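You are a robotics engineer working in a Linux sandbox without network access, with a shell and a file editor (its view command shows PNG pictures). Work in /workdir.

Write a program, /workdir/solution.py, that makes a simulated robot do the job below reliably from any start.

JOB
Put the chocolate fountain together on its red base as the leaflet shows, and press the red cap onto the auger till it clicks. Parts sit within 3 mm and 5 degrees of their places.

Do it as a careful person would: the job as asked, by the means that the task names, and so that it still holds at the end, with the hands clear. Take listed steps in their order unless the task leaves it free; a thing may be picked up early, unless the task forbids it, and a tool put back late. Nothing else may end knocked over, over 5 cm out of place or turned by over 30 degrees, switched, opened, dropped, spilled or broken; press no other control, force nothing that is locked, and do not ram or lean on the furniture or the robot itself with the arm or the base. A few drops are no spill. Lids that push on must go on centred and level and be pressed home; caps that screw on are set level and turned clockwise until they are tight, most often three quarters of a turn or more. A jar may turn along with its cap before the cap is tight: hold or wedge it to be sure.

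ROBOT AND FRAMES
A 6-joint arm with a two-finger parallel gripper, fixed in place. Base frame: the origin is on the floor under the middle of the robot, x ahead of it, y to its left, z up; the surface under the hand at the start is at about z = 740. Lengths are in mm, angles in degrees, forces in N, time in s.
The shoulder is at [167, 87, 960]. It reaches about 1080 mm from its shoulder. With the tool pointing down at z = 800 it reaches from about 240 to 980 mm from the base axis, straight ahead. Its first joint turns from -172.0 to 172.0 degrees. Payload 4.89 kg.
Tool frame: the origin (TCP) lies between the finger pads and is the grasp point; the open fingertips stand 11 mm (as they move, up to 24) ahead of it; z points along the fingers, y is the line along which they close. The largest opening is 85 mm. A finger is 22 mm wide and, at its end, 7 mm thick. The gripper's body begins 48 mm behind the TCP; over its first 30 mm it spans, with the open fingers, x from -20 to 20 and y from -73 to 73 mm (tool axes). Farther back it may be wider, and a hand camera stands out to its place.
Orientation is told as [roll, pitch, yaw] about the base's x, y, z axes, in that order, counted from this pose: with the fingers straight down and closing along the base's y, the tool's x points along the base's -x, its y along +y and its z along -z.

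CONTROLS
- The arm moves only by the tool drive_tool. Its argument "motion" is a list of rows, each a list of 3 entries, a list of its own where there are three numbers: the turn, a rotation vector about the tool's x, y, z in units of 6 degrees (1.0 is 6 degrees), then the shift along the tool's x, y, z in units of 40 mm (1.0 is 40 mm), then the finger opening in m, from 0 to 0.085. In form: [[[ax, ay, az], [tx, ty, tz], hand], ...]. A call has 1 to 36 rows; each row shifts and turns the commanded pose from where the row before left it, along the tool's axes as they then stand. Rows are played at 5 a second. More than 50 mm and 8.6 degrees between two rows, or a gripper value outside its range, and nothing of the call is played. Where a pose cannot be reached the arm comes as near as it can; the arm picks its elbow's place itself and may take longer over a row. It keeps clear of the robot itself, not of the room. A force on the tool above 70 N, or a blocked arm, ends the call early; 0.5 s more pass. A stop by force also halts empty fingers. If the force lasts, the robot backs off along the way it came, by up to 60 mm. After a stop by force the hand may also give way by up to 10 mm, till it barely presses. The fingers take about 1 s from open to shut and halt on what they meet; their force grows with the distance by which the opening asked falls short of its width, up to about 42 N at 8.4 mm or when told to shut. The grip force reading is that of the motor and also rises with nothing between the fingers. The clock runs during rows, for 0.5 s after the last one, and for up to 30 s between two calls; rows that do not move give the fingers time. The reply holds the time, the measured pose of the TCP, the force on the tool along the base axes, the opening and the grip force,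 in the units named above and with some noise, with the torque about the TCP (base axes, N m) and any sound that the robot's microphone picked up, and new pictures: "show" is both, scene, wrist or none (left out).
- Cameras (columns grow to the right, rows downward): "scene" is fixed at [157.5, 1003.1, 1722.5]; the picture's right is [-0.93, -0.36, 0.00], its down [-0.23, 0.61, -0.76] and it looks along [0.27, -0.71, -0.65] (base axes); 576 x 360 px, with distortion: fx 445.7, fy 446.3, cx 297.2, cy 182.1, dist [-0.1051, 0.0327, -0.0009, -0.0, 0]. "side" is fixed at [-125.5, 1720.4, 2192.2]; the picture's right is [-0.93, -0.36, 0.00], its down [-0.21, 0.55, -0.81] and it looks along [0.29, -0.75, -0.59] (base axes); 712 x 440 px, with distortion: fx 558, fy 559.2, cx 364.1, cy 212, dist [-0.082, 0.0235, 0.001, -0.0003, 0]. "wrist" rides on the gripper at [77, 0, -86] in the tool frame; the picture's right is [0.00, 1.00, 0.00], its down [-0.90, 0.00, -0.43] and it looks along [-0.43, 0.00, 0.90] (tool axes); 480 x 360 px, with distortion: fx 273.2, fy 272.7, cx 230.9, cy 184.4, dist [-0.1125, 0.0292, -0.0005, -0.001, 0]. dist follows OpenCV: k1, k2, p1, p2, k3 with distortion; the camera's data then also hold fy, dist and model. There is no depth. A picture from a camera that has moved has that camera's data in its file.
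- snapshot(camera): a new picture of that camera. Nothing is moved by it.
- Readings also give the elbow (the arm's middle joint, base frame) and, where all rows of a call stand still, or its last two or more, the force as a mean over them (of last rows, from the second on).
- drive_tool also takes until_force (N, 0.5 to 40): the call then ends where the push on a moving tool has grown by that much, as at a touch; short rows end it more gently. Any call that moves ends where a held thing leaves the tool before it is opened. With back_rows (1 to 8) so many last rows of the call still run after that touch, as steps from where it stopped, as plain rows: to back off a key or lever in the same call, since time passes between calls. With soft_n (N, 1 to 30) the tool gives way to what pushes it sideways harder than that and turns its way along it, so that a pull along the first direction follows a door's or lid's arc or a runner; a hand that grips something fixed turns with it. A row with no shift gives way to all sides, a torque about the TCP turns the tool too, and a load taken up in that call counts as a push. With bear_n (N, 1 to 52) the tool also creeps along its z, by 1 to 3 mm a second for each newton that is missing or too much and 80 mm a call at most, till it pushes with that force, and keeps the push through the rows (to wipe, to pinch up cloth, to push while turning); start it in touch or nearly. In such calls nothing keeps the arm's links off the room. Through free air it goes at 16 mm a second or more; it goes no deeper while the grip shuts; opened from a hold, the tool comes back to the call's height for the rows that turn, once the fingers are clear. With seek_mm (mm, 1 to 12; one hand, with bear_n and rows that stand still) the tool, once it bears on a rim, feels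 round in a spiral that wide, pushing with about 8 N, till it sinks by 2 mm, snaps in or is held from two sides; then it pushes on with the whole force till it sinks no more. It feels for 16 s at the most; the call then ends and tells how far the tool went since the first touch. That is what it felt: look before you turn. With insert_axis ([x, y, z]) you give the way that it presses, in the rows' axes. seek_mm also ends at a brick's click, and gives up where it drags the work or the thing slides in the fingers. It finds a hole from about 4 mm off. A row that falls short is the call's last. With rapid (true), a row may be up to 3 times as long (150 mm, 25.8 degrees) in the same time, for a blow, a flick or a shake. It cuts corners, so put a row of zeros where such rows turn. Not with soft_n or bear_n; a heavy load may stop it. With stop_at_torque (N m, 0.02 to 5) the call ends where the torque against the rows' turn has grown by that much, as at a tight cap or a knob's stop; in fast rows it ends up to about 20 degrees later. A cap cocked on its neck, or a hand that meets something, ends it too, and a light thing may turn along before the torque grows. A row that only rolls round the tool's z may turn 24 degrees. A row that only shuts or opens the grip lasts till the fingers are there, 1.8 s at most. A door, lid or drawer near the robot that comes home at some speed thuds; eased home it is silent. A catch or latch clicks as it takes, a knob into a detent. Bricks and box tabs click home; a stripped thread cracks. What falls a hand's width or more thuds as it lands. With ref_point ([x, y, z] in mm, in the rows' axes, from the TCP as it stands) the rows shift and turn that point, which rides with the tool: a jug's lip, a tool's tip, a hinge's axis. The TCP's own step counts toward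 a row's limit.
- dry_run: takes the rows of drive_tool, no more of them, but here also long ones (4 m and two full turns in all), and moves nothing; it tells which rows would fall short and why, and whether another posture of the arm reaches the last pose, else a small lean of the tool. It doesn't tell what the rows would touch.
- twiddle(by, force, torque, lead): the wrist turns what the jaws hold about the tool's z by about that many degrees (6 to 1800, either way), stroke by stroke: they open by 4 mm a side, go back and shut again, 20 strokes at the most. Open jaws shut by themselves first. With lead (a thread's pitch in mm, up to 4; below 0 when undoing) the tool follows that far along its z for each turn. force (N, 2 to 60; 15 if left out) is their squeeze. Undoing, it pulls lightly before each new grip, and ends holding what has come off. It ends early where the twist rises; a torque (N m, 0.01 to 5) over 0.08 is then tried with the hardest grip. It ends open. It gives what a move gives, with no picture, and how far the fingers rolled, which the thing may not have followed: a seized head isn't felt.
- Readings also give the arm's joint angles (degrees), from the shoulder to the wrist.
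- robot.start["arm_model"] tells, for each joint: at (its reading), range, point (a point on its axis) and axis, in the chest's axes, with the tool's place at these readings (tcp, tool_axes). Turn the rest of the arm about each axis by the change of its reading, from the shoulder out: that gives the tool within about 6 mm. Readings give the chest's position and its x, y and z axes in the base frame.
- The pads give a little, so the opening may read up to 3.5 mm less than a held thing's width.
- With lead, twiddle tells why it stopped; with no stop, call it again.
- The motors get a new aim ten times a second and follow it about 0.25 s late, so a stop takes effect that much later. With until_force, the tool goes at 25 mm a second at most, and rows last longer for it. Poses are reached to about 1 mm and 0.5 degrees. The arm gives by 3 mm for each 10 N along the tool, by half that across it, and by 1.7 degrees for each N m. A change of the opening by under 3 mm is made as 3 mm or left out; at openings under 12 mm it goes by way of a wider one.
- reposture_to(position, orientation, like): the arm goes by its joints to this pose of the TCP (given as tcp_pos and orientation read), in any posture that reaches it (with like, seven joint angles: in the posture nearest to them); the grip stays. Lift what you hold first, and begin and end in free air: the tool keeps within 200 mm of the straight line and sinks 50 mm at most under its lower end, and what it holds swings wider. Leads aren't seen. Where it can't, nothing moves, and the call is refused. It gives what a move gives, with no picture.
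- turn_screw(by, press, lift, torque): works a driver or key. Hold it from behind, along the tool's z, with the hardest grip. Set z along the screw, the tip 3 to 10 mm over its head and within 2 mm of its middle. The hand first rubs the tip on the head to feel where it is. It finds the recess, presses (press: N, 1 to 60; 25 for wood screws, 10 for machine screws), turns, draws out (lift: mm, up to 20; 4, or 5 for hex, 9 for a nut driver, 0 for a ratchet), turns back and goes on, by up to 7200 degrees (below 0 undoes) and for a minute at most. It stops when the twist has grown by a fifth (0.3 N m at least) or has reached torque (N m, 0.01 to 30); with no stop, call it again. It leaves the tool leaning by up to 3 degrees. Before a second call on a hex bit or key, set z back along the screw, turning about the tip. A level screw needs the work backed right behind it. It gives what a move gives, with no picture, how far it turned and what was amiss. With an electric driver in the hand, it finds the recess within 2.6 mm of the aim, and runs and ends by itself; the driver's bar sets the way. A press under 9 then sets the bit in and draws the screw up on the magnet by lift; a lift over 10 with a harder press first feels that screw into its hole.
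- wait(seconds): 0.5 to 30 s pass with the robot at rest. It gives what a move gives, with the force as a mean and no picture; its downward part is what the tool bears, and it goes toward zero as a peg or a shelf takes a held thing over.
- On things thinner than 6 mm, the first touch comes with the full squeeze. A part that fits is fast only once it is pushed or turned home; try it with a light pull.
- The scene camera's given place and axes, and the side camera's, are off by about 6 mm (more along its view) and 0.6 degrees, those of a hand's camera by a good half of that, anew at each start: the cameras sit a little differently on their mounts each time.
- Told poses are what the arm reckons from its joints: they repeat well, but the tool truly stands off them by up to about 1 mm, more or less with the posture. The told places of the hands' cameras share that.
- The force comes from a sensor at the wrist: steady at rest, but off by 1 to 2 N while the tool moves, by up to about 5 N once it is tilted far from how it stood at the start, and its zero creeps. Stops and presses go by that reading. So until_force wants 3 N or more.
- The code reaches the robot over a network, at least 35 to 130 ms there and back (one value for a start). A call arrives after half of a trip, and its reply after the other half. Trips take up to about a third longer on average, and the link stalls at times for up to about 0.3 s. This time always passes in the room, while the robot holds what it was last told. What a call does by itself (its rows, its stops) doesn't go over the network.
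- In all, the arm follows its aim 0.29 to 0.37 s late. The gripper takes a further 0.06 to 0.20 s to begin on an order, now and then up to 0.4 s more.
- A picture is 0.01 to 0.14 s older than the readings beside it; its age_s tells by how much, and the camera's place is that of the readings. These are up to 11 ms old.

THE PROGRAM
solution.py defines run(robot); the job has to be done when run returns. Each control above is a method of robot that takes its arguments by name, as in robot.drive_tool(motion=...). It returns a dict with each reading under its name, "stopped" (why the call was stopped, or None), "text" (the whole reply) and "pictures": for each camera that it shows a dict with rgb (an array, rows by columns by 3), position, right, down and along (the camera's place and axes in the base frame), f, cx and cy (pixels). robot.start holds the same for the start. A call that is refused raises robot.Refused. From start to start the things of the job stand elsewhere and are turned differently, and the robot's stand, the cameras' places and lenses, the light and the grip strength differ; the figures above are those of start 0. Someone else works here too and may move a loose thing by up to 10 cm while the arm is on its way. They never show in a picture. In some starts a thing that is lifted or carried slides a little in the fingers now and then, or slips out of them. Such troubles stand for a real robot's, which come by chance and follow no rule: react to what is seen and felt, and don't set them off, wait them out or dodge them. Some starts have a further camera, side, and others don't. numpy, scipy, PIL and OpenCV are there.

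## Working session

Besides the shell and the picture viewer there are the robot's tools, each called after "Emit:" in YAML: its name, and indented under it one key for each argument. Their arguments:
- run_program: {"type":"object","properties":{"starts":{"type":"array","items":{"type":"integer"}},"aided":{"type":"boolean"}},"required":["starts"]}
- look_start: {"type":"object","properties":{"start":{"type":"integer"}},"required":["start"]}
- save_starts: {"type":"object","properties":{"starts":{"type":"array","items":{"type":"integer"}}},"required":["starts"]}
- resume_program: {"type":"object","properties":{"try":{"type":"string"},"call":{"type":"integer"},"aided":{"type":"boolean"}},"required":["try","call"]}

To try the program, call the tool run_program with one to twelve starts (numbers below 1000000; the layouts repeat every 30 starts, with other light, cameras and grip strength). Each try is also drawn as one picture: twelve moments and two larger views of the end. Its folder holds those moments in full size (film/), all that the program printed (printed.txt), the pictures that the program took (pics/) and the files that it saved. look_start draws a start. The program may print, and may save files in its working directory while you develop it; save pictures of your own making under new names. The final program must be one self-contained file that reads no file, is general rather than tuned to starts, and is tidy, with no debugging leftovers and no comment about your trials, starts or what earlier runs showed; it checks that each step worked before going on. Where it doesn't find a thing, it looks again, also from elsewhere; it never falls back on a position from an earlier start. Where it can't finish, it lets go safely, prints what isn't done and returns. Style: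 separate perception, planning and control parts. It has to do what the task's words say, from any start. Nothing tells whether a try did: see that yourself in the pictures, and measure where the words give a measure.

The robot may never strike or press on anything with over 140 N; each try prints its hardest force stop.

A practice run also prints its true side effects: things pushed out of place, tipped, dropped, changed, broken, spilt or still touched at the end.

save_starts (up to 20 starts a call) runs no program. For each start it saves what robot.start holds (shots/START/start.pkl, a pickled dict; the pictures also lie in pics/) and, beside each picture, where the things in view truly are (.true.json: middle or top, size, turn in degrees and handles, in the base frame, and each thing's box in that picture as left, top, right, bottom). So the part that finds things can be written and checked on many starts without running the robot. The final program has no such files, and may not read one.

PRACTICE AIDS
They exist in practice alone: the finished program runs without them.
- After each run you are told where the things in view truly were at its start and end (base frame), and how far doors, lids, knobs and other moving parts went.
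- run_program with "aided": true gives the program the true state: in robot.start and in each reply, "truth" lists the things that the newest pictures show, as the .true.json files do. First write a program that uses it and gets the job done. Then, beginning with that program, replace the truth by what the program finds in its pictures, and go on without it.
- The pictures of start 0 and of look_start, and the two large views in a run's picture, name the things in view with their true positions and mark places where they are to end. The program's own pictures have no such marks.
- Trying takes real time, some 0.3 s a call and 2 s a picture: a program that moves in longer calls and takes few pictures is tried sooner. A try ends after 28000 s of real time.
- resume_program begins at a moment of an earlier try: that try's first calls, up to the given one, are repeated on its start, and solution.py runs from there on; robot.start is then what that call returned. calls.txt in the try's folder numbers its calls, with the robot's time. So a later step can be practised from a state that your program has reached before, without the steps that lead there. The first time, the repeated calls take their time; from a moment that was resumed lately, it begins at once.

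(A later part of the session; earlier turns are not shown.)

```bash
cd /workdir && ls && wc -l src/*.py dev/*.py && cat src/00_geometry.py src/10_models.py
```

```text
build.sh
dev
mont.py
pics
runs
shots
solution.py
src
start0
tab.py
v
    90 src/00_geometry.py
   234 src/10_models.py
   258 src/20_perception.py
   160 src/25_scene.py
   243 src/30_planning.py
    72 src/40_control.py
   349 src/50_job.py
     8 dev/chk.py
    30 dev/debug.py
    14 dev/e1.py
    17 dev/e2.py
    30 dev/e3.py
    17 dev/e4.py
    19 dev/e5.py
    28 dev/e6.py
    30 dev/e7.py
    44 dev/kit.py
    55 dev/lib0.py
    69 dev/meas.py
     8 dev/plankit.py
    21 dev/rect.py
    22 dev/rm.py
    48 dev/t_bundle.py
    17 dev/t_cal.py
    15 dev/t_held.py
    10 dev/t_plan.py
    12 dev/t_search.py
    13 dev/t_shape.py
  1933 total
"""Assemble the chocolate fountain on its red base and press the cap onto the auger.

The file has five parts: geometry and models, perception, planning, control and the job.
Lengths are in mm, angles in degrees, forces in N.  A pose is a 4 x 4 matrix; a part's pose
has its origin in the middle of the part's underside and its z along the part's axis.
"""
from copy import copy
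from dataclasses import dataclass, replace
from functools import cached_property
from itertools import product

import cv2
import numpy as np
from scipy.spatial.transform import Rotation

# ======================================================================================
# Geometry
# ======================================================================================

X, Y, Z = np.eye(3)


def unit(v):
    return v / np.maximum(np.linalg.norm(v, axis=-1, keepdims=True), 1e-12)


def frame(axes=np.eye(3), origin=(0, 0, 0)):
    pose = np.eye(4)
    pose[:3, :3], pose[:3, 3] = axes, origin
    return pose


def shift(offset):
    return frame(origin=offset)


def turn(rotation_vector, about=(0, 0, 0)):
    """The rotation by a rotation vector (degrees) about a point."""
    axes = Rotation.from_rotvec(rotation_vector, degrees=True).as_matrix()
    return frame(axes, about - axes @ about)


def inverse(pose):
    return frame(pose[:3, :3].T, -pose[:3, :3].T @ pose[:3, 3])


def mapped(pose, points):
    return points @ pose[:3, :3].T + pose[:3, 3]


def origin_of(pose):
    return pose[:3, 3]


def axis_of(pose):
    return pose[:3, 2]


def rotation_of(pose):
    return Rotation.from_matrix(pose[:3, :3]).as_rotvec(degrees=True)


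def angle_between(a, b):
    return np.degrees(np.arctan2(np.linalg.norm(np.cross(a, b)), a @ b))


def heading(azimuth):
    return np.array([np.cos(np.radians(azimuth)), np.sin(np.radians(azimuth)), 0.0])


def azimuth_of(v):
    return np.degrees(np.arctan2(v[1], v[0]))


def leaning(azimuth, tilt):
    """The rotation that tips the z axis by tilt towards azimuth."""
    return turn(tilt * heading(azimuth + 90))


def aligned(pose, axis, origin=(0, 0, 0)):
    """The pose, turned the least so that its z lies along axis, and put at origin."""
    swing = unit(np.cross(axis_of(pose), axis)) * angle_between(axis_of(pose), axis)
    return frame((turn(swing) @ pose)[:3, :3], origin)


def lattice(reach, step):
    """Offsets on a regular grid that spans -reach to reach along each axis."""
    counts = np.round(np.asarray(reach) / step).astype(int)
    return np.stack(np.meshgrid(*(np.arange(-n, n + 1) * step for n in counts)), -1).reshape(-1, 3)


# ======================================================================================
# Models of the parts, the furniture and the hand
# ======================================================================================

TABLE_Z = 740.0
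BOARD_THICKNESS = 9.0
BOARD_Z = TABLE_Z + BOARD_THICKNESS

# How a corner of a profile shows in a picture.
SMOOTH, CREASE, HOLE, UNSEEN = range(4)


class Solid:
    """A solid of revolution; its profile (radius, height, mark) runs anticlockwise."""

    def __init__(self, profile, tone="colour"):
        self.r, self.z, self.mark = np.array(profile, float).T
        self.tone = tone
        dr, dz = np.roll(self.r, -1) - self.r, np.roll(self.z, -1) - self.z
        self.length = np.hypot(dr, dz)
        self.tr, self.tz = dr / self.length, dz / self.length
        self.convex = np.roll(self.tr, 1) * self.tz - np.roll(self.tz, 1) * self.tr > 0
        self.radius, self.height = self.r.max(), self.z.max()
        self.middle = Z * self.height / 2

    def rings(self, spacing):
        """Corner index and angle of evenly spaced points on the corners' circles."""
        counts = np.where(self.r > 0, np.maximum(2 * np.pi * self.r / spacing, 10), 0).astype(int)
        corner = np.repeat(np.arange(len(counts)), counts)
        return corner, np.concatenate([np.arange(n) * 2 * np.pi / max(n, 1) for n in counts])

    def contour(self, eye, spacing):
        """Points where edges would show from eye, their tangents, and the way to their bright side."""
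        distance, bearing = np.hypot(eye[0], eye[1]) + 1e-9, np.arctan2(eye[1], eye[0])
        corner, angle = self.rings(spacing)
        r, z, mark = self.r[corner], self.z[corner], self.mark[corner]
        before, after = (self.tz[side] * (distance * np.cos(angle - bearing) - r) - self.tr[side] * (eye[2] - z) > 0
                         for side in (corner - 1, corner))
        outline = (before != after) & self.convex[corner]
        keep = (mark != UNSEEN) & (outline | (mark != SMOOTH) & (before | after))
        out = np.stack([np.cos(angle), np.sin(angle), 0 * angle], -1)[keep]
        pieces = [(out * r[keep, None] + Z * z[keep, None], np.cross(Z, out), out * (mark[keep, None] == HOLE))]
        for side in np.flatnonzero(self.tz > 0.1):
            cosine = (self.r[side] + self.tr[side] / self.tz[side] * (eye[2] - self.z[side])) / distance
            if abs(cosine) < 1:
                count = max(int(self.length[side] / spacing), 1)
                run = (np.arange(count)[:, None] + 0.5) * self.length[side] / count
                for sign in (-1, 1):
                    out = heading(np.degrees(bearing + sign * np.arccos(cosine)))
                    tangent = out * self.tr[side] + Z * self.tz[side]
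                    points = out * self.r[side] + Z * self.z[side] + run * tangent
                    pieces.append((points, tangent + 0 * points, 0 * points))
        return tuple(np.concatenate(column) for column in zip(*pieces))

    def hides(self, points, eye):
        """Which of the points lie behind the solid's surface as seen from eye."""
        ray = unit(eye - points)
        x, y, z, dx, dy, dz = np.hstack([points, ray]).T[:, :, None]
        level, slope = self.tz * self.r + self.tr * (z - self.z), self.tr * dz
        a = self.tz ** 2 * (dx * dx + dy * dy) - slope ** 2 + 1e-12
        b = self.tz ** 2 * (x * dx + y * dy) - level * slope
        c = self.tz ** 2 * (x * x + y * y) - level ** 2
        root = np.sqrt(np.maximum(b * b - a * c, 0))
        t = np.stack([(root - b) / a, (-root - b) / a])
        dr, dh = np.hypot(x + t * dx, y + t * dy) - self.r, z + t * dz - self.z
        run, off = dr * self.tr + dh * self.tz, dr * self.tz - dh * self.tr
        return ((t > 0.7) & (run > 0) & (run < self.length) & (np.abs(off) < 0.02)).any(axis=(0, 2))

    def distance(self, points):
        """How far the points are from the surface."""
        dr, dz = np.hypot(points[:, :1], points[:, 1:2]) - self.r, points[:, 2:] - self.z
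        run = np.clip(dr * self.tr + dz * self.tz, 0, self.length)
        return np.hypot(dr - run * self.tr, dz - run * self.tz).min(axis=1)

    @cached_property
    def skin(self):
        """Points some 5 mm apart all over the surface."""
        circles = []
        for r, z, tr, tz, length in zip(self.r, self.z, self.tr, self.tz, self.length):
            for run in np.arange(0, length, 5.0):
                angle = np.linspace(0, 2 * np.pi, int(1.3 * (r + run * tr)) + 1, endpoint=False)
                circles.append(np.stack([(r + run * tr) * np.cos(angle), (r + run * tr) * np.sin(angle),
                                         0 * angle + z + run * tz], -1))
        return np.concatenate(circles)


class Screw(Solid):
    """A solid of revolution with a right-handed flight wound round it."""

    def __init__(self, profile, radius, pitch, start, end):
        super().__init__(profile)
        self.radius, self.pitch, self.start, self.end = radius, pitch, start, end

    def flight(self, spacing):
        turns = (self.end - self.start) / self.pitch
        angle = np.arange(0, 2 * np.pi * turns, spacing / self.radius)
        out = np.stack([np.cos(angle), np.sin(angle), 0 * angle], -1)
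        rise = self.pitch / (2 * np.pi)
        return out * self.radius + Z * (self.start + rise * angle[:, None]), unit(np.cross(Z, out) * self.radius + Z * rise)

    def contour(self, eye, spacing):
        points, tangents = self.flight(spacing)
        return tuple(np.concatenate(pair) for pair in zip(super().contour(eye, spacing), (points, tangents, 0 * points)))

    def hides(self, points, eye):
        ray = unit(eye - points)
        a = (ray[:, :2] ** 2).sum(1) + 1e-9
        b = (points * ray)[:, :2].sum(1)
        root = np.sqrt(np.maximum(b * b - a * ((points[:, :2] ** 2).sum(1) - self.radius ** 2), 0))
        enter, leave = np.maximum((-b - root) / a, 1.0), (root - b) / a
        chord = points[:, None] + np.linspace(enter, leave, 12).T[:, :, None] * ray[:, None]
        wound = np.unwrap(np.arctan2(chord[..., 1], chord[..., 0])) / (2 * np.pi)
        lap = np.floor((chord[..., 2] - self.start) / self.pitch - wound)
        among = (chord[:, 1:, 2] > self.start) & (chord[:, 1:, 2] < self.end)
        return super().hides(points, eye) | (leave > enter) & ((np.diff(lap) != 0) & among).any(1)

    def distance(self, points):
        beside = np.hypot(points[:, 0], points[:, 1]) - self.radius
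        beyond = np.maximum(self.start - points[:, 2], points[:, 2] - self.end)
        return np.minimum(super().distance(points), np.hypot(np.maximum(beside, 0), np.maximum(beyond, 0)))

    @cached_property
    def skin(self):
        return np.concatenate([super().skin, self.flight(4.0)[0]])


class Panel:
    """A flat rectangle, given by its middle and two half sides, that is greyer than the wood."""

    tone = "wood"

    def __init__(self, middle, half_a, half_b):
        self.middle, self.halves = np.array(middle, float), np.array([half_a, half_b], float)
        self.radius = np.linalg.norm(self.halves.sum(0))

    def contour(self, eye, spacing):
        pieces = []
        for (across, along), sign in product((self.halves, self.halves[::-1]), (-1, 1)):
            run = np.linspace(-0.93, 0.93, int(2 * np.linalg.norm(along) / spacing) + 2)[:, None]
            points = self.middle + sign * across + run * along
            pieces.append((points, unit(along) + 0 * points, sign * unit(across) + 0 * points))
        return tuple(np.concatenate(column) for column in zip(*pieces))

    def hides(self, points, eye):
        normal = np.cross(*self.halves)
        share = (self.middle - points) @ normal / ((eye - points) @ normal)
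        hit = points + share[:, None] * (eye - points) - self.middle
        return (share > 0.01) & (share < 1) & (np.abs(hit @ np.linalg.pinv(self.halves)) < 1).all(1)

    @cached_property
    def skin(self):
        runs = (np.linspace(-1, 1, int(np.linalg.norm(half) / 4)) for half in self.halves)
        return self.middle + np.stack(np.meshgrid(*runs), -1).reshape(-1, 2) @ self.halves


def tier_shape(bore, radius):
    collar, span = bore + 3, radius - bore - 3
    return Solid([(bore + 0.1, 15.3, CREASE), (radius - 3, 0, UNSEEN), (radius, 0, CREASE),
                  (radius - 0.04 * span, 4.8, SMOOTH), (radius - 0.17 * span, 9.2, SMOOTH),
                  (radius - 0.55 * span, 13.5, SMOOTH), (collar, 16.4, CREASE), (collar, 29, SMOOTH),
                  (collar - 0.9, 30, CREASE), (bore - 0.2, 30, HOLE)])


BASE_SHAPE = Solid([(0, 0, UNSEEN), (63, 0, UNSEEN), (64.3, 11, SMOOTH), (62, 28.3, SMOOTH), (57, 58, SMOOTH),
                    (55.6, 58.1, CREASE), (56, 61, CREASE), (11.7, 62, HOLE), (11.8, 66.3, SMOOTH),
                    (8.7, 70, SMOOTH), (4, 70, SMOOTH), (4, 84.2, SMOOTH), (2, 88, SMOOTH), (0, 88, UNSEEN)])
BASIN_SHAPE = Solid([(12.3, 0, UNSEEN), (60, 0, SMOOTH), (80, 35, SMOOTH), (81, 36, CREASE), (75.7, 36, CREASE),
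                     (58, 3, UNSEEN), (29.3, 3, SMOOTH), (29.3, 26.4, CREASE), (27.3, 26.4, HOLE),
                     (26, 20, UNSEEN), (26, 3, UNSEEN), (12.3, 3, CREASE)])
AUGER_SHAPE = Screw([(0, 0, UNSEEN), (7.7, 0, SMOOTH), (8, 21, SMOOTH), (5, 26, SMOOTH), (5, 132, SMOOTH),
                     (9, 137, SMOOTH), (9, 141, CREASE), (3.9, 141, CREASE), (3.9, 150.2, SMOOTH),
                     (2.6, 152, CREASE), (0, 152, UNSEEN)], radius=12, pitch=20, start=10, end=130)
TOWER_SHAPE = Solid([(23, 0, UNSEEN), (25.4, 0, SMOOTH), (25.4, 58, CREASE), (22.4, 58, UNSEEN),
                     (22.4, 85, SMOOTH), (21.6, 86, CREASE), (19.4, 86, UNSEEN), (19.4, 113, SMOOTH),
                     (18.6, 114, CREASE), (16.4, 114, UNSEEN), (16.4, 141, SMOOTH), (15.8, 142, CREASE),
                     (14.2, 142, HOLE), (14.2, 50, UNSEEN)])
CROWN_SHAPE = Solid([(17, 0, UNSEEN), (20, 0, SMOOTH), (20, 8, UNSEEN), (25.4, 16.2, SMOOTH), (27.1, 22, CREASE),
                     (25.7, 22, CREASE), (23.5, 16, UNSEEN), (13, 10, CREASE), (13, 8, UNSEEN), (17, 8, UNSEEN)])
CAP_SHAPE = Solid([(5.5, 0, CREASE), (11, 0, CREASE), (11, 24.8, SMOOTH), (8.4, 28, CREASE), (0, 28, UNSEEN),
                   (0, 14, UNSEEN), (4.3, 14, UNSEEN), (4.3, 1.5, UNSEEN)])
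BOARD = Panel((0, 0, BOARD_THICKNESS / 2), (140, 0, 0), (0, 380, 0))
LEAFLET = Panel((76, 0, 133), (76, 0, 131), (0, 210, 0))


@dataclass(frozen=True, eq=False)
class Part:
    """A part of the fountain; heights are along its axis."""

    name: str
    shape: Solid
    seat: float      # height of its place over the underside of the base
    entry: float     # how far over its place it comes clear of the parts below
    holds: tuple     # where it may be gripped: the height that the fingers reach down to, and the diameter


BASE = Part("base", BASE_SHAPE, 0, 0, ((72, 8),))
BASIN = Part("basin", BASIN_SHAPE, 62, 26, ((8, 58.4),))
AUGER = Part("auger", AUGER_SHAPE, 70, 19, ((112, 24), (85, 24)))
TOWER = Part("tower", TOWER_SHAPE, 66, 156, ((118, 32.8), (90, 38.8)))
LARGE_TIER = Part("large tier", tier_shape(23, 60), 108, 114, ((19, 52),))
MIDDLE_TIER = Part("middle tier", tier_shape(20, 49), 136, 86, ((19, 46),))
SMALL_TIER = Part("small tier", tier_shape(17, 38), 163.5, 59, ((19, 40),))
CROWN = Part("crown", CROWN_SHAPE, 200, 22, ((10, 54),))
CAP = Part("cap", CAP_SHAPE, 212, 11, ((9, 22), (12.5, 22)))
ORDER = (BASE, BASIN, AUGER, TOWER, LARGE_TIER, MIDDLE_TIER, SMALL_TIER, CROWN, CAP)

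FULL_OPENING = 85.0
FINGER_HALF_WIDTH = 11.0
TOOL_DOWN = turn(180 * Y)


def fingertip(opening):
    """How far the fingertips stand ahead of the TCP; the fingers swing on parallel links."""
    return np.sqrt(57.5 ** 2 - (opening / 2 - 5.5) ** 2) - 33


def finger_boxes(opening):
    """Boxes (low corner, high corner) in the tool frame that enclose both fingers."""
    inner, tip = opening / 2, fingertip(opening)
    boxes = np.array([[(-11, inner, tip - 38), (11, inner + 7.5, tip)],
                      [(-9, inner + 5, tip - 40), (9, inner + 14, tip - 14)],
                      [(-19, inner + 1, tip - 60), (19, inner + 22, tip - 36)],
                      [(-20, inner / 2 + 6, -80), (20, inner + 32, tip - 52)]])
    return np.concatenate([boxes, np.sort(boxes * (1, -1, 1), axis=1)])


HAND_BOXES = np.array([[(-20, -38, -80), (20, 38, -48)],       # palm
                       [(-40, -40, -200), (40, 40, -78)],      # body and flange
                       [(-58, -22, -135), (-30, 22, -85)],     # connector
                       [(30, -12, -135), (80, 12, -95)],       # camera bracket
                       [(58, -20, -122), (104, 20, -76)]])     # camera

HOUSING_RADIUS = 62.0                                          # of the wrist joints
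```

```bash
cd /workdir && cat src/20_perception.py src/25_scene.py
```

```text
# ======================================================================================
# Perception: models are laid over the edges in the hand camera's pictures
# ======================================================================================

SIGNED_BONUS = 2.0    # an edge whose bright side is known counts that much more
NEAR = 190.0          # closer than this, a model's own errors outgrow a pixel


@dataclass(frozen=True, eq=False)
class Body:
    """A shape at a pose, with the share of its contour that the pictures bear out."""

    shape: object
    pose: np.ndarray
    support: float = 0.0

    def moved(self, motion):
        return replace(self, pose=motion @ self.pose)

    def point(self, height):
        """The point of its axis at that height."""
        return mapped(self.pose, Z * height)

    @property
    def middle(self):
        return mapped(self.pose, self.shape.middle)

    @property
    def axis(self):
        return axis_of(self.pose)

    @cached_property
    def skin(self):
        return mapped(self.pose, self.shape.skin)

    @cached_property
    def extent(self):
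        """The radius of a ball about its middle that holds it."""
        return np.linalg.norm(self.skin - self.middle, axis=1).max()

    def hides(self, points, eye):
        back = inverse(self.pose)
        return self.shape.hides(mapped(back, points), mapped(back, eye))


class Mount:
    """Where the hand camera sits in the tool frame; calibration corrects it."""

    def __init__(self, pose):
        self.pose = pose


class Layer:
    """One rendering of a picture, and maps of the edges in it."""

    def __init__(self, image):
        self.image = cv2.GaussianBlur(image, (0, 0), 0.6)
        self.maps = {}

    @cached_property
    def edges(self):
        """Thin edges as unit vectors: their doubled angle, and the way to their bright side."""
        smooth = cv2.GaussianBlur(self.image, (0, 0), 0.6)
        gx, gy = (cv2.Sobel(smooth, cv2.CV_32F, *order, scale=1 / 8) for order in ((1, 0), (0, 1)))
        doubled = ((gx + 1j * gy) ** 2).mean(2)
        strength, across = np.sqrt(np.abs(doubled)), np.exp(0.5j * np.angle(doubled)).astype(np.complex64)
        rows, columns = np.indices(strength.shape, np.float32)
        ahead, behind = (cv2.remap(strength, columns + s * across.real, rows + s * across.imag, cv2.INTER_LINEAR)
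                         for s in (1, -1))
        weight = (strength >= ahead) * (strength >= behind) * strength ** 2 / (strength ** 2 + 3.0 ** 2)
        bright = across * np.sign(gx.mean(2) * across.real + gy.mean(2) * across.imag)
        return np.dstack([(across ** 2).real, (across ** 2).imag, bright.real, bright.imag]) * weight[..., None]

    def spread(self, blur):
        """The edge map, widened so that near misses count too."""
        if blur not in self.maps:
            pairs = (cv2.GaussianBlur(self.edges, (0, 0), blur) * 2.5 * blur).reshape(*self.image.shape[:2], 2, 2)
            pairs /= np.maximum(np.linalg.norm(pairs, axis=-1, keepdims=True), 1)
            self.maps[blur] = pairs.reshape(-1, 4)
        return self.maps[blur]

    def nearest_edge(self, pixels, normals, signed, reach):
        """For each pixel: how far along its normal the likeliest edge lies, and how clear that is."""
        offsets = np.arange(-reach - 1, reach + 1.01, 0.5)
        sideways = normals[:, None, ::-1] * (1, -1)
        line = pixels[:, None] + offsets[:, None] * normals[:, None]
        left, middle, right = (cv2.remap(self.image, (line + s * sideways).astype(np.float32), None, cv2.INTER_CUBIC)
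                               for s in (-1.2, 0, 1.2))
        profile = (left + middle + right) / 3
        across, along = profile[:, 2:] - profile[:, :-2], (right - left)[:, 1:-1] / 2.4
        slope = np.sqrt((across ** 2).mean(2))
        slope[signed[:, None] & (across.mean(2) < 0)] = 0
        a, b, c = slope[:, :-2], slope[:, 1:-1], slope[:, 2:]
        parallel = (along[:, 1:-1] ** 2).mean(2) < 0.25 * b ** 2
        clarity = (b > a) * (b >= c) * parallel * b ** 2 / (b ** 2 + 4.0 ** 2)
        place = offsets[2:-2] + 0.25 * np.clip((a - c) / np.minimum(a - 2 * b + c, -1e-6), -1, 1)
        best = np.arange(len(pixels)), np.argmax(clarity * np.exp(-(place / reach) ** 2), axis=1)
        return place[best], clarity[best]


class View:
    """A picture of the hand camera, and how the hand stood for it."""

    def __init__(self, picture, tool, opening, mount):
        self.rgb = np.asarray(picture["rgb"], np.float32)
        self.focal = np.array([picture["f"], picture.get("fy", picture["f"])])
        self.centre = np.array([picture["cx"], picture["cy"]])
        self.distortion = [float(k) for k in picture.get("dist", np.zeros(5))]
        self.tool, self.opening, self.mount = tool, opening, mount
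        self.layers = {}

    @property
    def camera(self):
        return self.tool @ self.mount.pose

    def seen_from(self, tool):
        """The same picture in a world where the tool stood at that pose."""
        view = copy(self)
        view.tool = tool
        return view

    def layer(self, tone):
        if tone not in self.layers:
            red, green, blue = cv2.split(self.rgb)
            channels = {"colour": self.rgb,
                        "wood": np.dstack([150 * (red - blue) / (red + blue + 20)] * 3),
                        "red": np.dstack([150 * np.maximum((red - green) / (red + green + 20) - 0.25, 0)] * 3)}
            self.layers[tone] = Layer(channels[tone])
        return self.layers[tone]

    def lens(self, local):
        """Pixels of points that are given in the camera's frame."""
        depth = np.maximum(local[..., 2], 1.0)
        x, y = np.clip(local[..., 0] / depth, -1.5, 1.5), np.clip(local[..., 1] / depth, -1.5, 1.5)
        k1, k2, p1, p2, k3 = self.distortion
        rr = x * x + y * y
        gain = 1 + rr * (k1 + rr * (k2 + rr * k3))
        bent = np.stack([x * gain + 2 * p1 * x * y + p2 * (rr + 2 * x * x),
                         y * gain + 2 * p2 * x * y + p1 * (rr + 2 * y * y)], -1)
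        return bent * self.focal.astype(bent.dtype) + self.centre.astype(bent.dtype)

    def project(self, points):
        return self.lens(mapped(inverse(self.camera), points))

    def in_frame(self, pixels):
        rows, columns = self.rgb.shape[:2]
        return (pixels[..., 0] > 3) & (pixels[..., 0] < columns - 4) & (pixels[..., 1] > 3) & (pixels[..., 1] < rows - 4)

    def behind_fingers(self, points):
        eye = origin_of(self.mount.pose)
        rays = (mapped(inverse(self.tool), points) - eye)[:, None, None] + 1e-9
        shares = (finger_boxes(self.opening) + [[-0.7], [0.7]] - eye) / rays
        return (shares.min(2).max(2) < np.minimum(shares.max(2).min(2), 1)).any(1)

    @cached_property
    def unobstructed(self):
        """The pixels that the fingers leave free, as a flat mask."""
        mask = np.ones(self.rgb.shape[:2], np.uint8)
        for box in finger_boxes(self.opening):
            corners = self.lens(mapped(inverse(self.mount.pose), np.array(list(product(*box.T)))))
            cv2.fillConvexPoly(mask, cv2.convexHull(np.round(corners).astype(np.int32)), 0)
        return cv2.erode(mask, np.ones((5, 5), np.uint8)).ravel().astype(bool)

    def trace(self, body, spacing, others=(), cropped=True):
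        """The body's visible contour, every few pixels: points, pixels, normals, and which normals are signed."""
        eye = origin_of(self.camera)
        pitch = spacing * np.linalg.norm(body.middle - eye) / self.focal[0]
        points, tangents, bright = body.shape.contour(mapped(inverse(body.pose), eye), pitch)
        points, tangents, bright = mapped(body.pose, points), tangents @ body.pose[:3, :3].T, bright @ body.pose[:3, :3].T
        pixels = self.project(points)
        keep = self.in_frame(pixels) & ~self.behind_fingers(points) if cropped else np.ones(len(points), bool)
        for blocker in (body, *others):
            keep[keep] = ~blocker.hides(points[keep], eye)
        points, pixels, tangents, bright = points[keep], pixels[keep], tangents[keep], bright[keep]
        normals = unit(self.project(points + 0.1 * tangents) - pixels)[:, ::-1] * (1, -1)
        side = np.sign(((self.project(points + 0.1 * bright) - pixels) * normals).sum(1))
        signed = bright.any(axis=1)
        return points, pixels, normals * np.where(signed, side, 1)[:, None], signed


def match(body, views, offsets, blur, tone=None, spacing=5.0, others=(), held=False):
    """How well the body's contour lies on edges when it is shifted by each of the offsets."""
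    total, count = np.zeros(len(offsets)), np.zeros(len(offsets))
    for view in views:
        pixel = view.project(body.middle + offsets)
        if np.abs((pixel - view.centre) / view.centre).max(1).min() > 1.6:
            continue
        points, _, normals, signed = view.trace(body, spacing, others, cropped=held)
        nx, ny = normals.T
        pattern = np.stack([(nx * nx - ny * ny) * ~signed, 2 * nx * ny * ~signed, nx * signed, ny * signed], -1)
        weight = 1 + SIGNED_BONUS * signed
        to_camera = inverse(view.camera)
        pixels = view.lens(mapped(to_camera, points).astype(np.float32)
                           + (offsets @ to_camera[:3, :3].T).astype(np.float32)[:, None])
        seen = view.in_frame(pixels)
        whole = (pixels + 0.5).astype(np.int32)
        index = (whole[..., 1] * view.rgb.shape[1] + whole[..., 0]) * seen
        if not held:
            seen &= view.unobstructed[index]
        edges = view.layer(tone or body.shape.tone).spread(blur).take(index, axis=0)
        total += (np.einsum("npk,pk->np", edges, pattern.astype(np.float32)) * seen) @ weight
        count += seen @ weight
    return total / (count + 100 / spacing)


def best_matches(guesses, views, offsets, blur, keep=1, **options):
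    """The guesses that match best, each shifted by its best offset."""
    scored = []
    for guess in guesses:
        scores = match(guess, views, offsets, blur, **options)
        scored.append(replace(guess.moved(shift(offsets[scores.argmax()])), support=scores.max()))
    return sorted(scored, key=lambda body: -body.support)[:keep]


def edge_equations(body, view, others, reach, pivot):
    """How far the contour is off its edges, how sure and how telling each edge is, and how the contour
    moves with the body (shift, then turn about pivot) and with the camera on its mount."""
    points, pixels, normals, signed = view.trace(body, 2.5, others)
    if not len(points):
        return np.zeros(0), np.zeros(0), np.zeros(0), np.zeros((0, 12))
    to_camera = inverse(view.camera)
    local = mapped(to_camera, points)
    slack = max(NEAR / np.median(local[:, 2]), 1)
    misses, clarity = view.layer(body.shape.tone).nearest_edge(pixels, normals, signed, round(2 * reach * slack) / 2)
    local_rate = np.stack([((view.lens(local + 0.01 * step) - pixels) * normals).sum(1) * 100 for step in (X, Y, Z)], -1)
    rate = local_rate @ to_camera[:3, :3]
    rates = np.hstack([rate, np.radians(np.cross(points - pivot, rate)),
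                       -local_rate, -np.radians(np.cross(local, local_rate))])
    return misses / slack, clarity, 1 + SIGNED_BONUS * signed, rates / slack


def fit(bodies, views, others=(), reaches=(3, 3, 2, 2, 1.5, 1.5, 1.5), give=(5.0, 10.0), calibrate=False):
    """Move the bodies as one until their contours lie on the edges in the views.

    give tells how far (mm, degrees) the bodies may well be off, as two numbers or as six.
    With calibrate the camera's mount is corrected too.
    """
    size = 12 if calibrate else 6
    stiffness = np.r_[np.repeat(give, 6 // len(give)), [3.0] * 3, [0.5] * 3][:size] ** -2.0
    gone, support = np.zeros(size), 0.0
    for reach in reaches:
        pivot = np.mean([body.middle for body in bodies], axis=0)
        misses, clarity, worth, rates = map(np.concatenate, zip(*(
            edge_equations(body, view, [*others, *(b for b in bodies if b is not body)], reach, pivot)
            for body in bodies for view in views)))
        rates, step = rates[:, :size], np.zeros(size)
        for _ in range(3):
            weights = worth * clarity / (1 + ((misses - rates @ step) / (0.3 * reach)) ** 2) ** 2
            step = np.linalg.solve(rates.T @ (weights[:, None] * rates) + np.diag(stiffness),
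                                   rates.T @ (weights * misses) - stiffness * gone)
        gone += step
        support = (clarity * np.exp(-((misses - rates @ step) / 0.7) ** 2)) @ worth / (worth.sum() + 20)
        bodies = [body.moved(shift(step[:3]) @ turn(step[3:6], pivot)) for body in bodies]
        if calibrate:
            views[0].mount.pose = views[0].mount.pose @ shift(step[6:9]) @ turn(step[9:])
    return [replace(body, support=support) for body in bodies]


# ======================================================================================
# Perception: finding the things and keeping track of them
# ======================================================================================

SEEN = 0.3                                       # the least support at which a part counts as seen
ON_A_TOP = (20.0, 20.0, 0.01, 0.01, 0.01, 5.0)   # the give of a thing that can only slide and swivel
TILE = 90.0


def track(body, views, others, reach=4.0):
    """The body where the views show it, given that it is within reach of where it was."""
    rough = best_matches([body], views, lattice((reach, reach, 2), 2.0), 1.5, others=others)
    return fit(rough, views, others)[0]


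def pin_down(guess, views, others):
    """The body near a rough guess, which may be off by 8 mm and 15 degrees, or turned end for end."""
    tips = [np.eye(4)] + [turn(9 * heading(azimuth), guess.middle) for azimuth in range(0, 360, 60)]
    if isinstance(guess.shape, Screw):
        tips = [turn(spin * guess.axis, guess.middle) for spin in range(0, 360, 30)]
    guesses = [guess.moved(tip) for tip in tips]
    rough = best_matches(guesses, views, lattice((7.5, 7.5, 5), 2.5), 1.5, keep=2, others=others)
    if abs(guess.axis[2]) < 0.3:
        rough.append(rough[0].moved(turn(180 * Z, rough[0].middle)))
    return max((fit([body], views, others)[0] for body in rough), key=lambda body: body.support)


def support_in(view, *bodies, others=()):
    """How well one view bears out the bodies where they are thought to be."""
    return fit(bodies, [view], others, reaches=(2, 1.5), give=(0.1, 0.05))[0].support


def centred(load, planned):
    """The load as the shutting pads leave it: midway between them, and square to them."""
    axis = planned.axis if abs(planned.axis[1]) > 0.5 else unit(load.axis * (1, 0, 1))
    return replace(load, pose=aligned(load.pose, axis, load.middle * (1, 0, 1)) @ shift(-load.shape.middle))


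def held_body(view, load):
    """Where the view shows the load in the tool frame.

    It has most likely slid along its own axis, if at all; a swing between the pads has to fit clearly better.
    """
    upright = turn(-np.degrees(np.arctan2(load.axis[0], load.axis[2])) * Y)
    views, load = [view.seen_from(upright)], load.moved(upright)
    pinch = mapped(upright, Z * (fingertip(view.opening) - 8))
    slid = best_matches([load], views, lattice((0, 0.5, 20), 0.5) - 10 * Z, 2.0, held=True)
    slid = fit(slid, views, give=(0.01, 0.3, 1.0, 0.1, 0.01, 0.01))[0]
    guesses = [load.moved(turn(swing * Y, pinch)) for swing in np.arange(-30, 31, 2.5)]
    swung = best_matches(guesses, views, lattice((9, 0, 15), 1.5) - 5 * Z, 3.0, keep=3, held=True)
    swung = max((fit([body], views, reaches=(5, 4, 3, 2, 2, 1.5, 1.5), give=(2, 0.3, 2, 0.1, 2, 0.1))[0]
                 for body in [*swung, slid]), key=lambda body: body.support)
    DBG[:] = slid.moved(inverse(upright)), swung.moved(inverse(upright))
    return (swung if swung.support > 1.15 * slid.support else slid).moved(inverse(upright))
DBG = []


class Scene:
    """What is known of the things on the table."""

    def __init__(self):
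        self.board = self.leaflet = None
        self.parts = {}
        self.built = [BASE]

    def things(self, *without):
        """The bodies that stand on the table or the board."""
        return [body for part, body in [(None, self.leaflet), *self.parts.items()] if body and part not in without]

    def inset(self, points):
        """How far the points are inside the board's outline."""
        return (BOARD.halves.sum(0) - np.abs(mapped(inverse(self.board.pose), points)))[..., :2].min(-1)

    def ground(self, points):
        if self.board is None:
            return BOARD_Z
        return np.where(self.inset(points) > -2, BOARD_Z, TABLE_Z)

    def place_of(self, part):
        return Body(part.shape, self.parts[BASE].pose @ shift(Z * part.seat))

    def misfit(self, part):
        """How far the part is from its place: sideways, upwards, and in degrees."""
        body = self.parts[part].moved(inverse(self.place_of(part).pose))
        x, y, z = body.middle - part.shape.middle
        return np.hypot(x, y), z, angle_between(body.axis, Z)

    def is_seated(self, part):
        aside, up, tilt = self.misfit(part)
        return aside < 2.5 and abs(up) < 2.5 and tilt < 4

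    def follow_stack(self, views, others):
        """Correct where the built parts stand; tells whether the views show them about there."""
        stack = [self.parts[part] for part in self.built]
        fitted = fit(stack, views, others, give=(1.0, 1.0, 0.3, 0.02, 0.02, 0.02))
        self.debug = fitted[0].support, fitted[0].middle - stack[0].middle
        if fitted[0].support < SEEN:
            return False
        self.parts.update(zip(self.built, fitted))
        return True

    def find_board(self, views, around):
        guesses = [Body(BOARD, shift((*around[:2], TABLE_Z)) @ turn(yaw * Z)) for yaw in range(-20, 21, 4)]
        rough = best_matches(guesses, views, lattice((250, 300, 0), 10.0), 4.0, spacing=24)
        board = fit(rough, views, self.things(), reaches=(8, 6, 4, 3, 2), give=ON_A_TOP)[0]
        if rough[0].support > 0.35:
            self.board = board
        return self.board

    def find_leaflet(self, views):
        behind = self.board.pose @ shift(200 * X)
        guesses = [Body(LEAFLET, behind @ turn(yaw * Z)) for yaw in range(-12, 13, 3)]
        rough = best_matches(guesses, views, lattice((40, 250, 0), 5.0), 2.5, spacing=10)
        leaflet = fit(rough, views, self.things(None), reaches=(5, 4, 3, 2), give=ON_A_TOP)[0]
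        if leaflet.support > 0.2:
            self.leaflet = leaflet
        return self.leaflet

    def resting(self, part, spot, fallen):
        """The ways in which the part can rest about the spot."""
        shape, foot = part.shape, np.array([*spot[:2], self.ground(spot)])
        lying = [shift(foot + Z * shape.radius) @ leaning(azimuth, 90) @ shift(-shape.middle)
                 for azimuth in range(0, 360, 20)]
        if part is CAP:
            poses = lying[:9] + fallen * [shift(foot)]
        elif part is AUGER:
            poses = [shift(foot) @ turn(spin * Z) for spin in range(0, 360, 90)] + fallen * lying
        elif part is TOWER:
            poses = [shift(foot)] + fallen * lying
        else:
            poses = [shift(foot)] + fallen * [shift(foot + 2 * shape.middle) @ turn(180 * X)]
        if part is TOWER and self.leaflet:
            ahead, aside, _ = mapped(inverse(self.leaflet.pose), foot)
            if abs(ahead + 45) <= TILE / 2 and abs(aside) < 260:
                poses += [self.leaflet.pose @ shift((-45, aside, 15)) @ leaning(0, tilt) for tilt in (36, 43, 50)]
        return [Body(shape, pose) for pose in poses]

    def is_free(self, part, body):
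        """Whether the body would stand clear of the other things."""
        if self.leaflet:
            ahead, aside, up = mapped(inverse(self.leaflet.pose), body.middle)
            if ahead > 0.55 * up and abs(aside) < 210:
                return False
        return all(np.linalg.norm((body.middle - other.middle)[:2]) > 0.75 * (body.shape.radius + other.shape.radius)
                   for other in self.things(part, None))

    def search(self, part, views, centre, reach, fallen=False):
        """The part's likeliest body within reach (x, y) of centre, or None."""
        others = self.things(part)
        guesses = [body for spot in centre + lattice((*reach, 0), TILE) for body in self.resting(part, spot, fallen)]
        rough = best_matches(guesses, views, lattice((TILE / 2, TILE / 2, 0), 5.0), 2.5, keep=12,
                             tone="red" if part is CAP else None)
        distinct = []
        for body in rough:
            if self.is_free(part, body) and all(np.linalg.norm(body.middle - b.middle) > 10 for b in distinct):
                distinct.append(body)
        found = [pin_down(body, views, others) for body in distinct[:3]]
        self.debug = (distinct[:3], found)
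        return max(found, key=lambda body: body.support, default=None)
```

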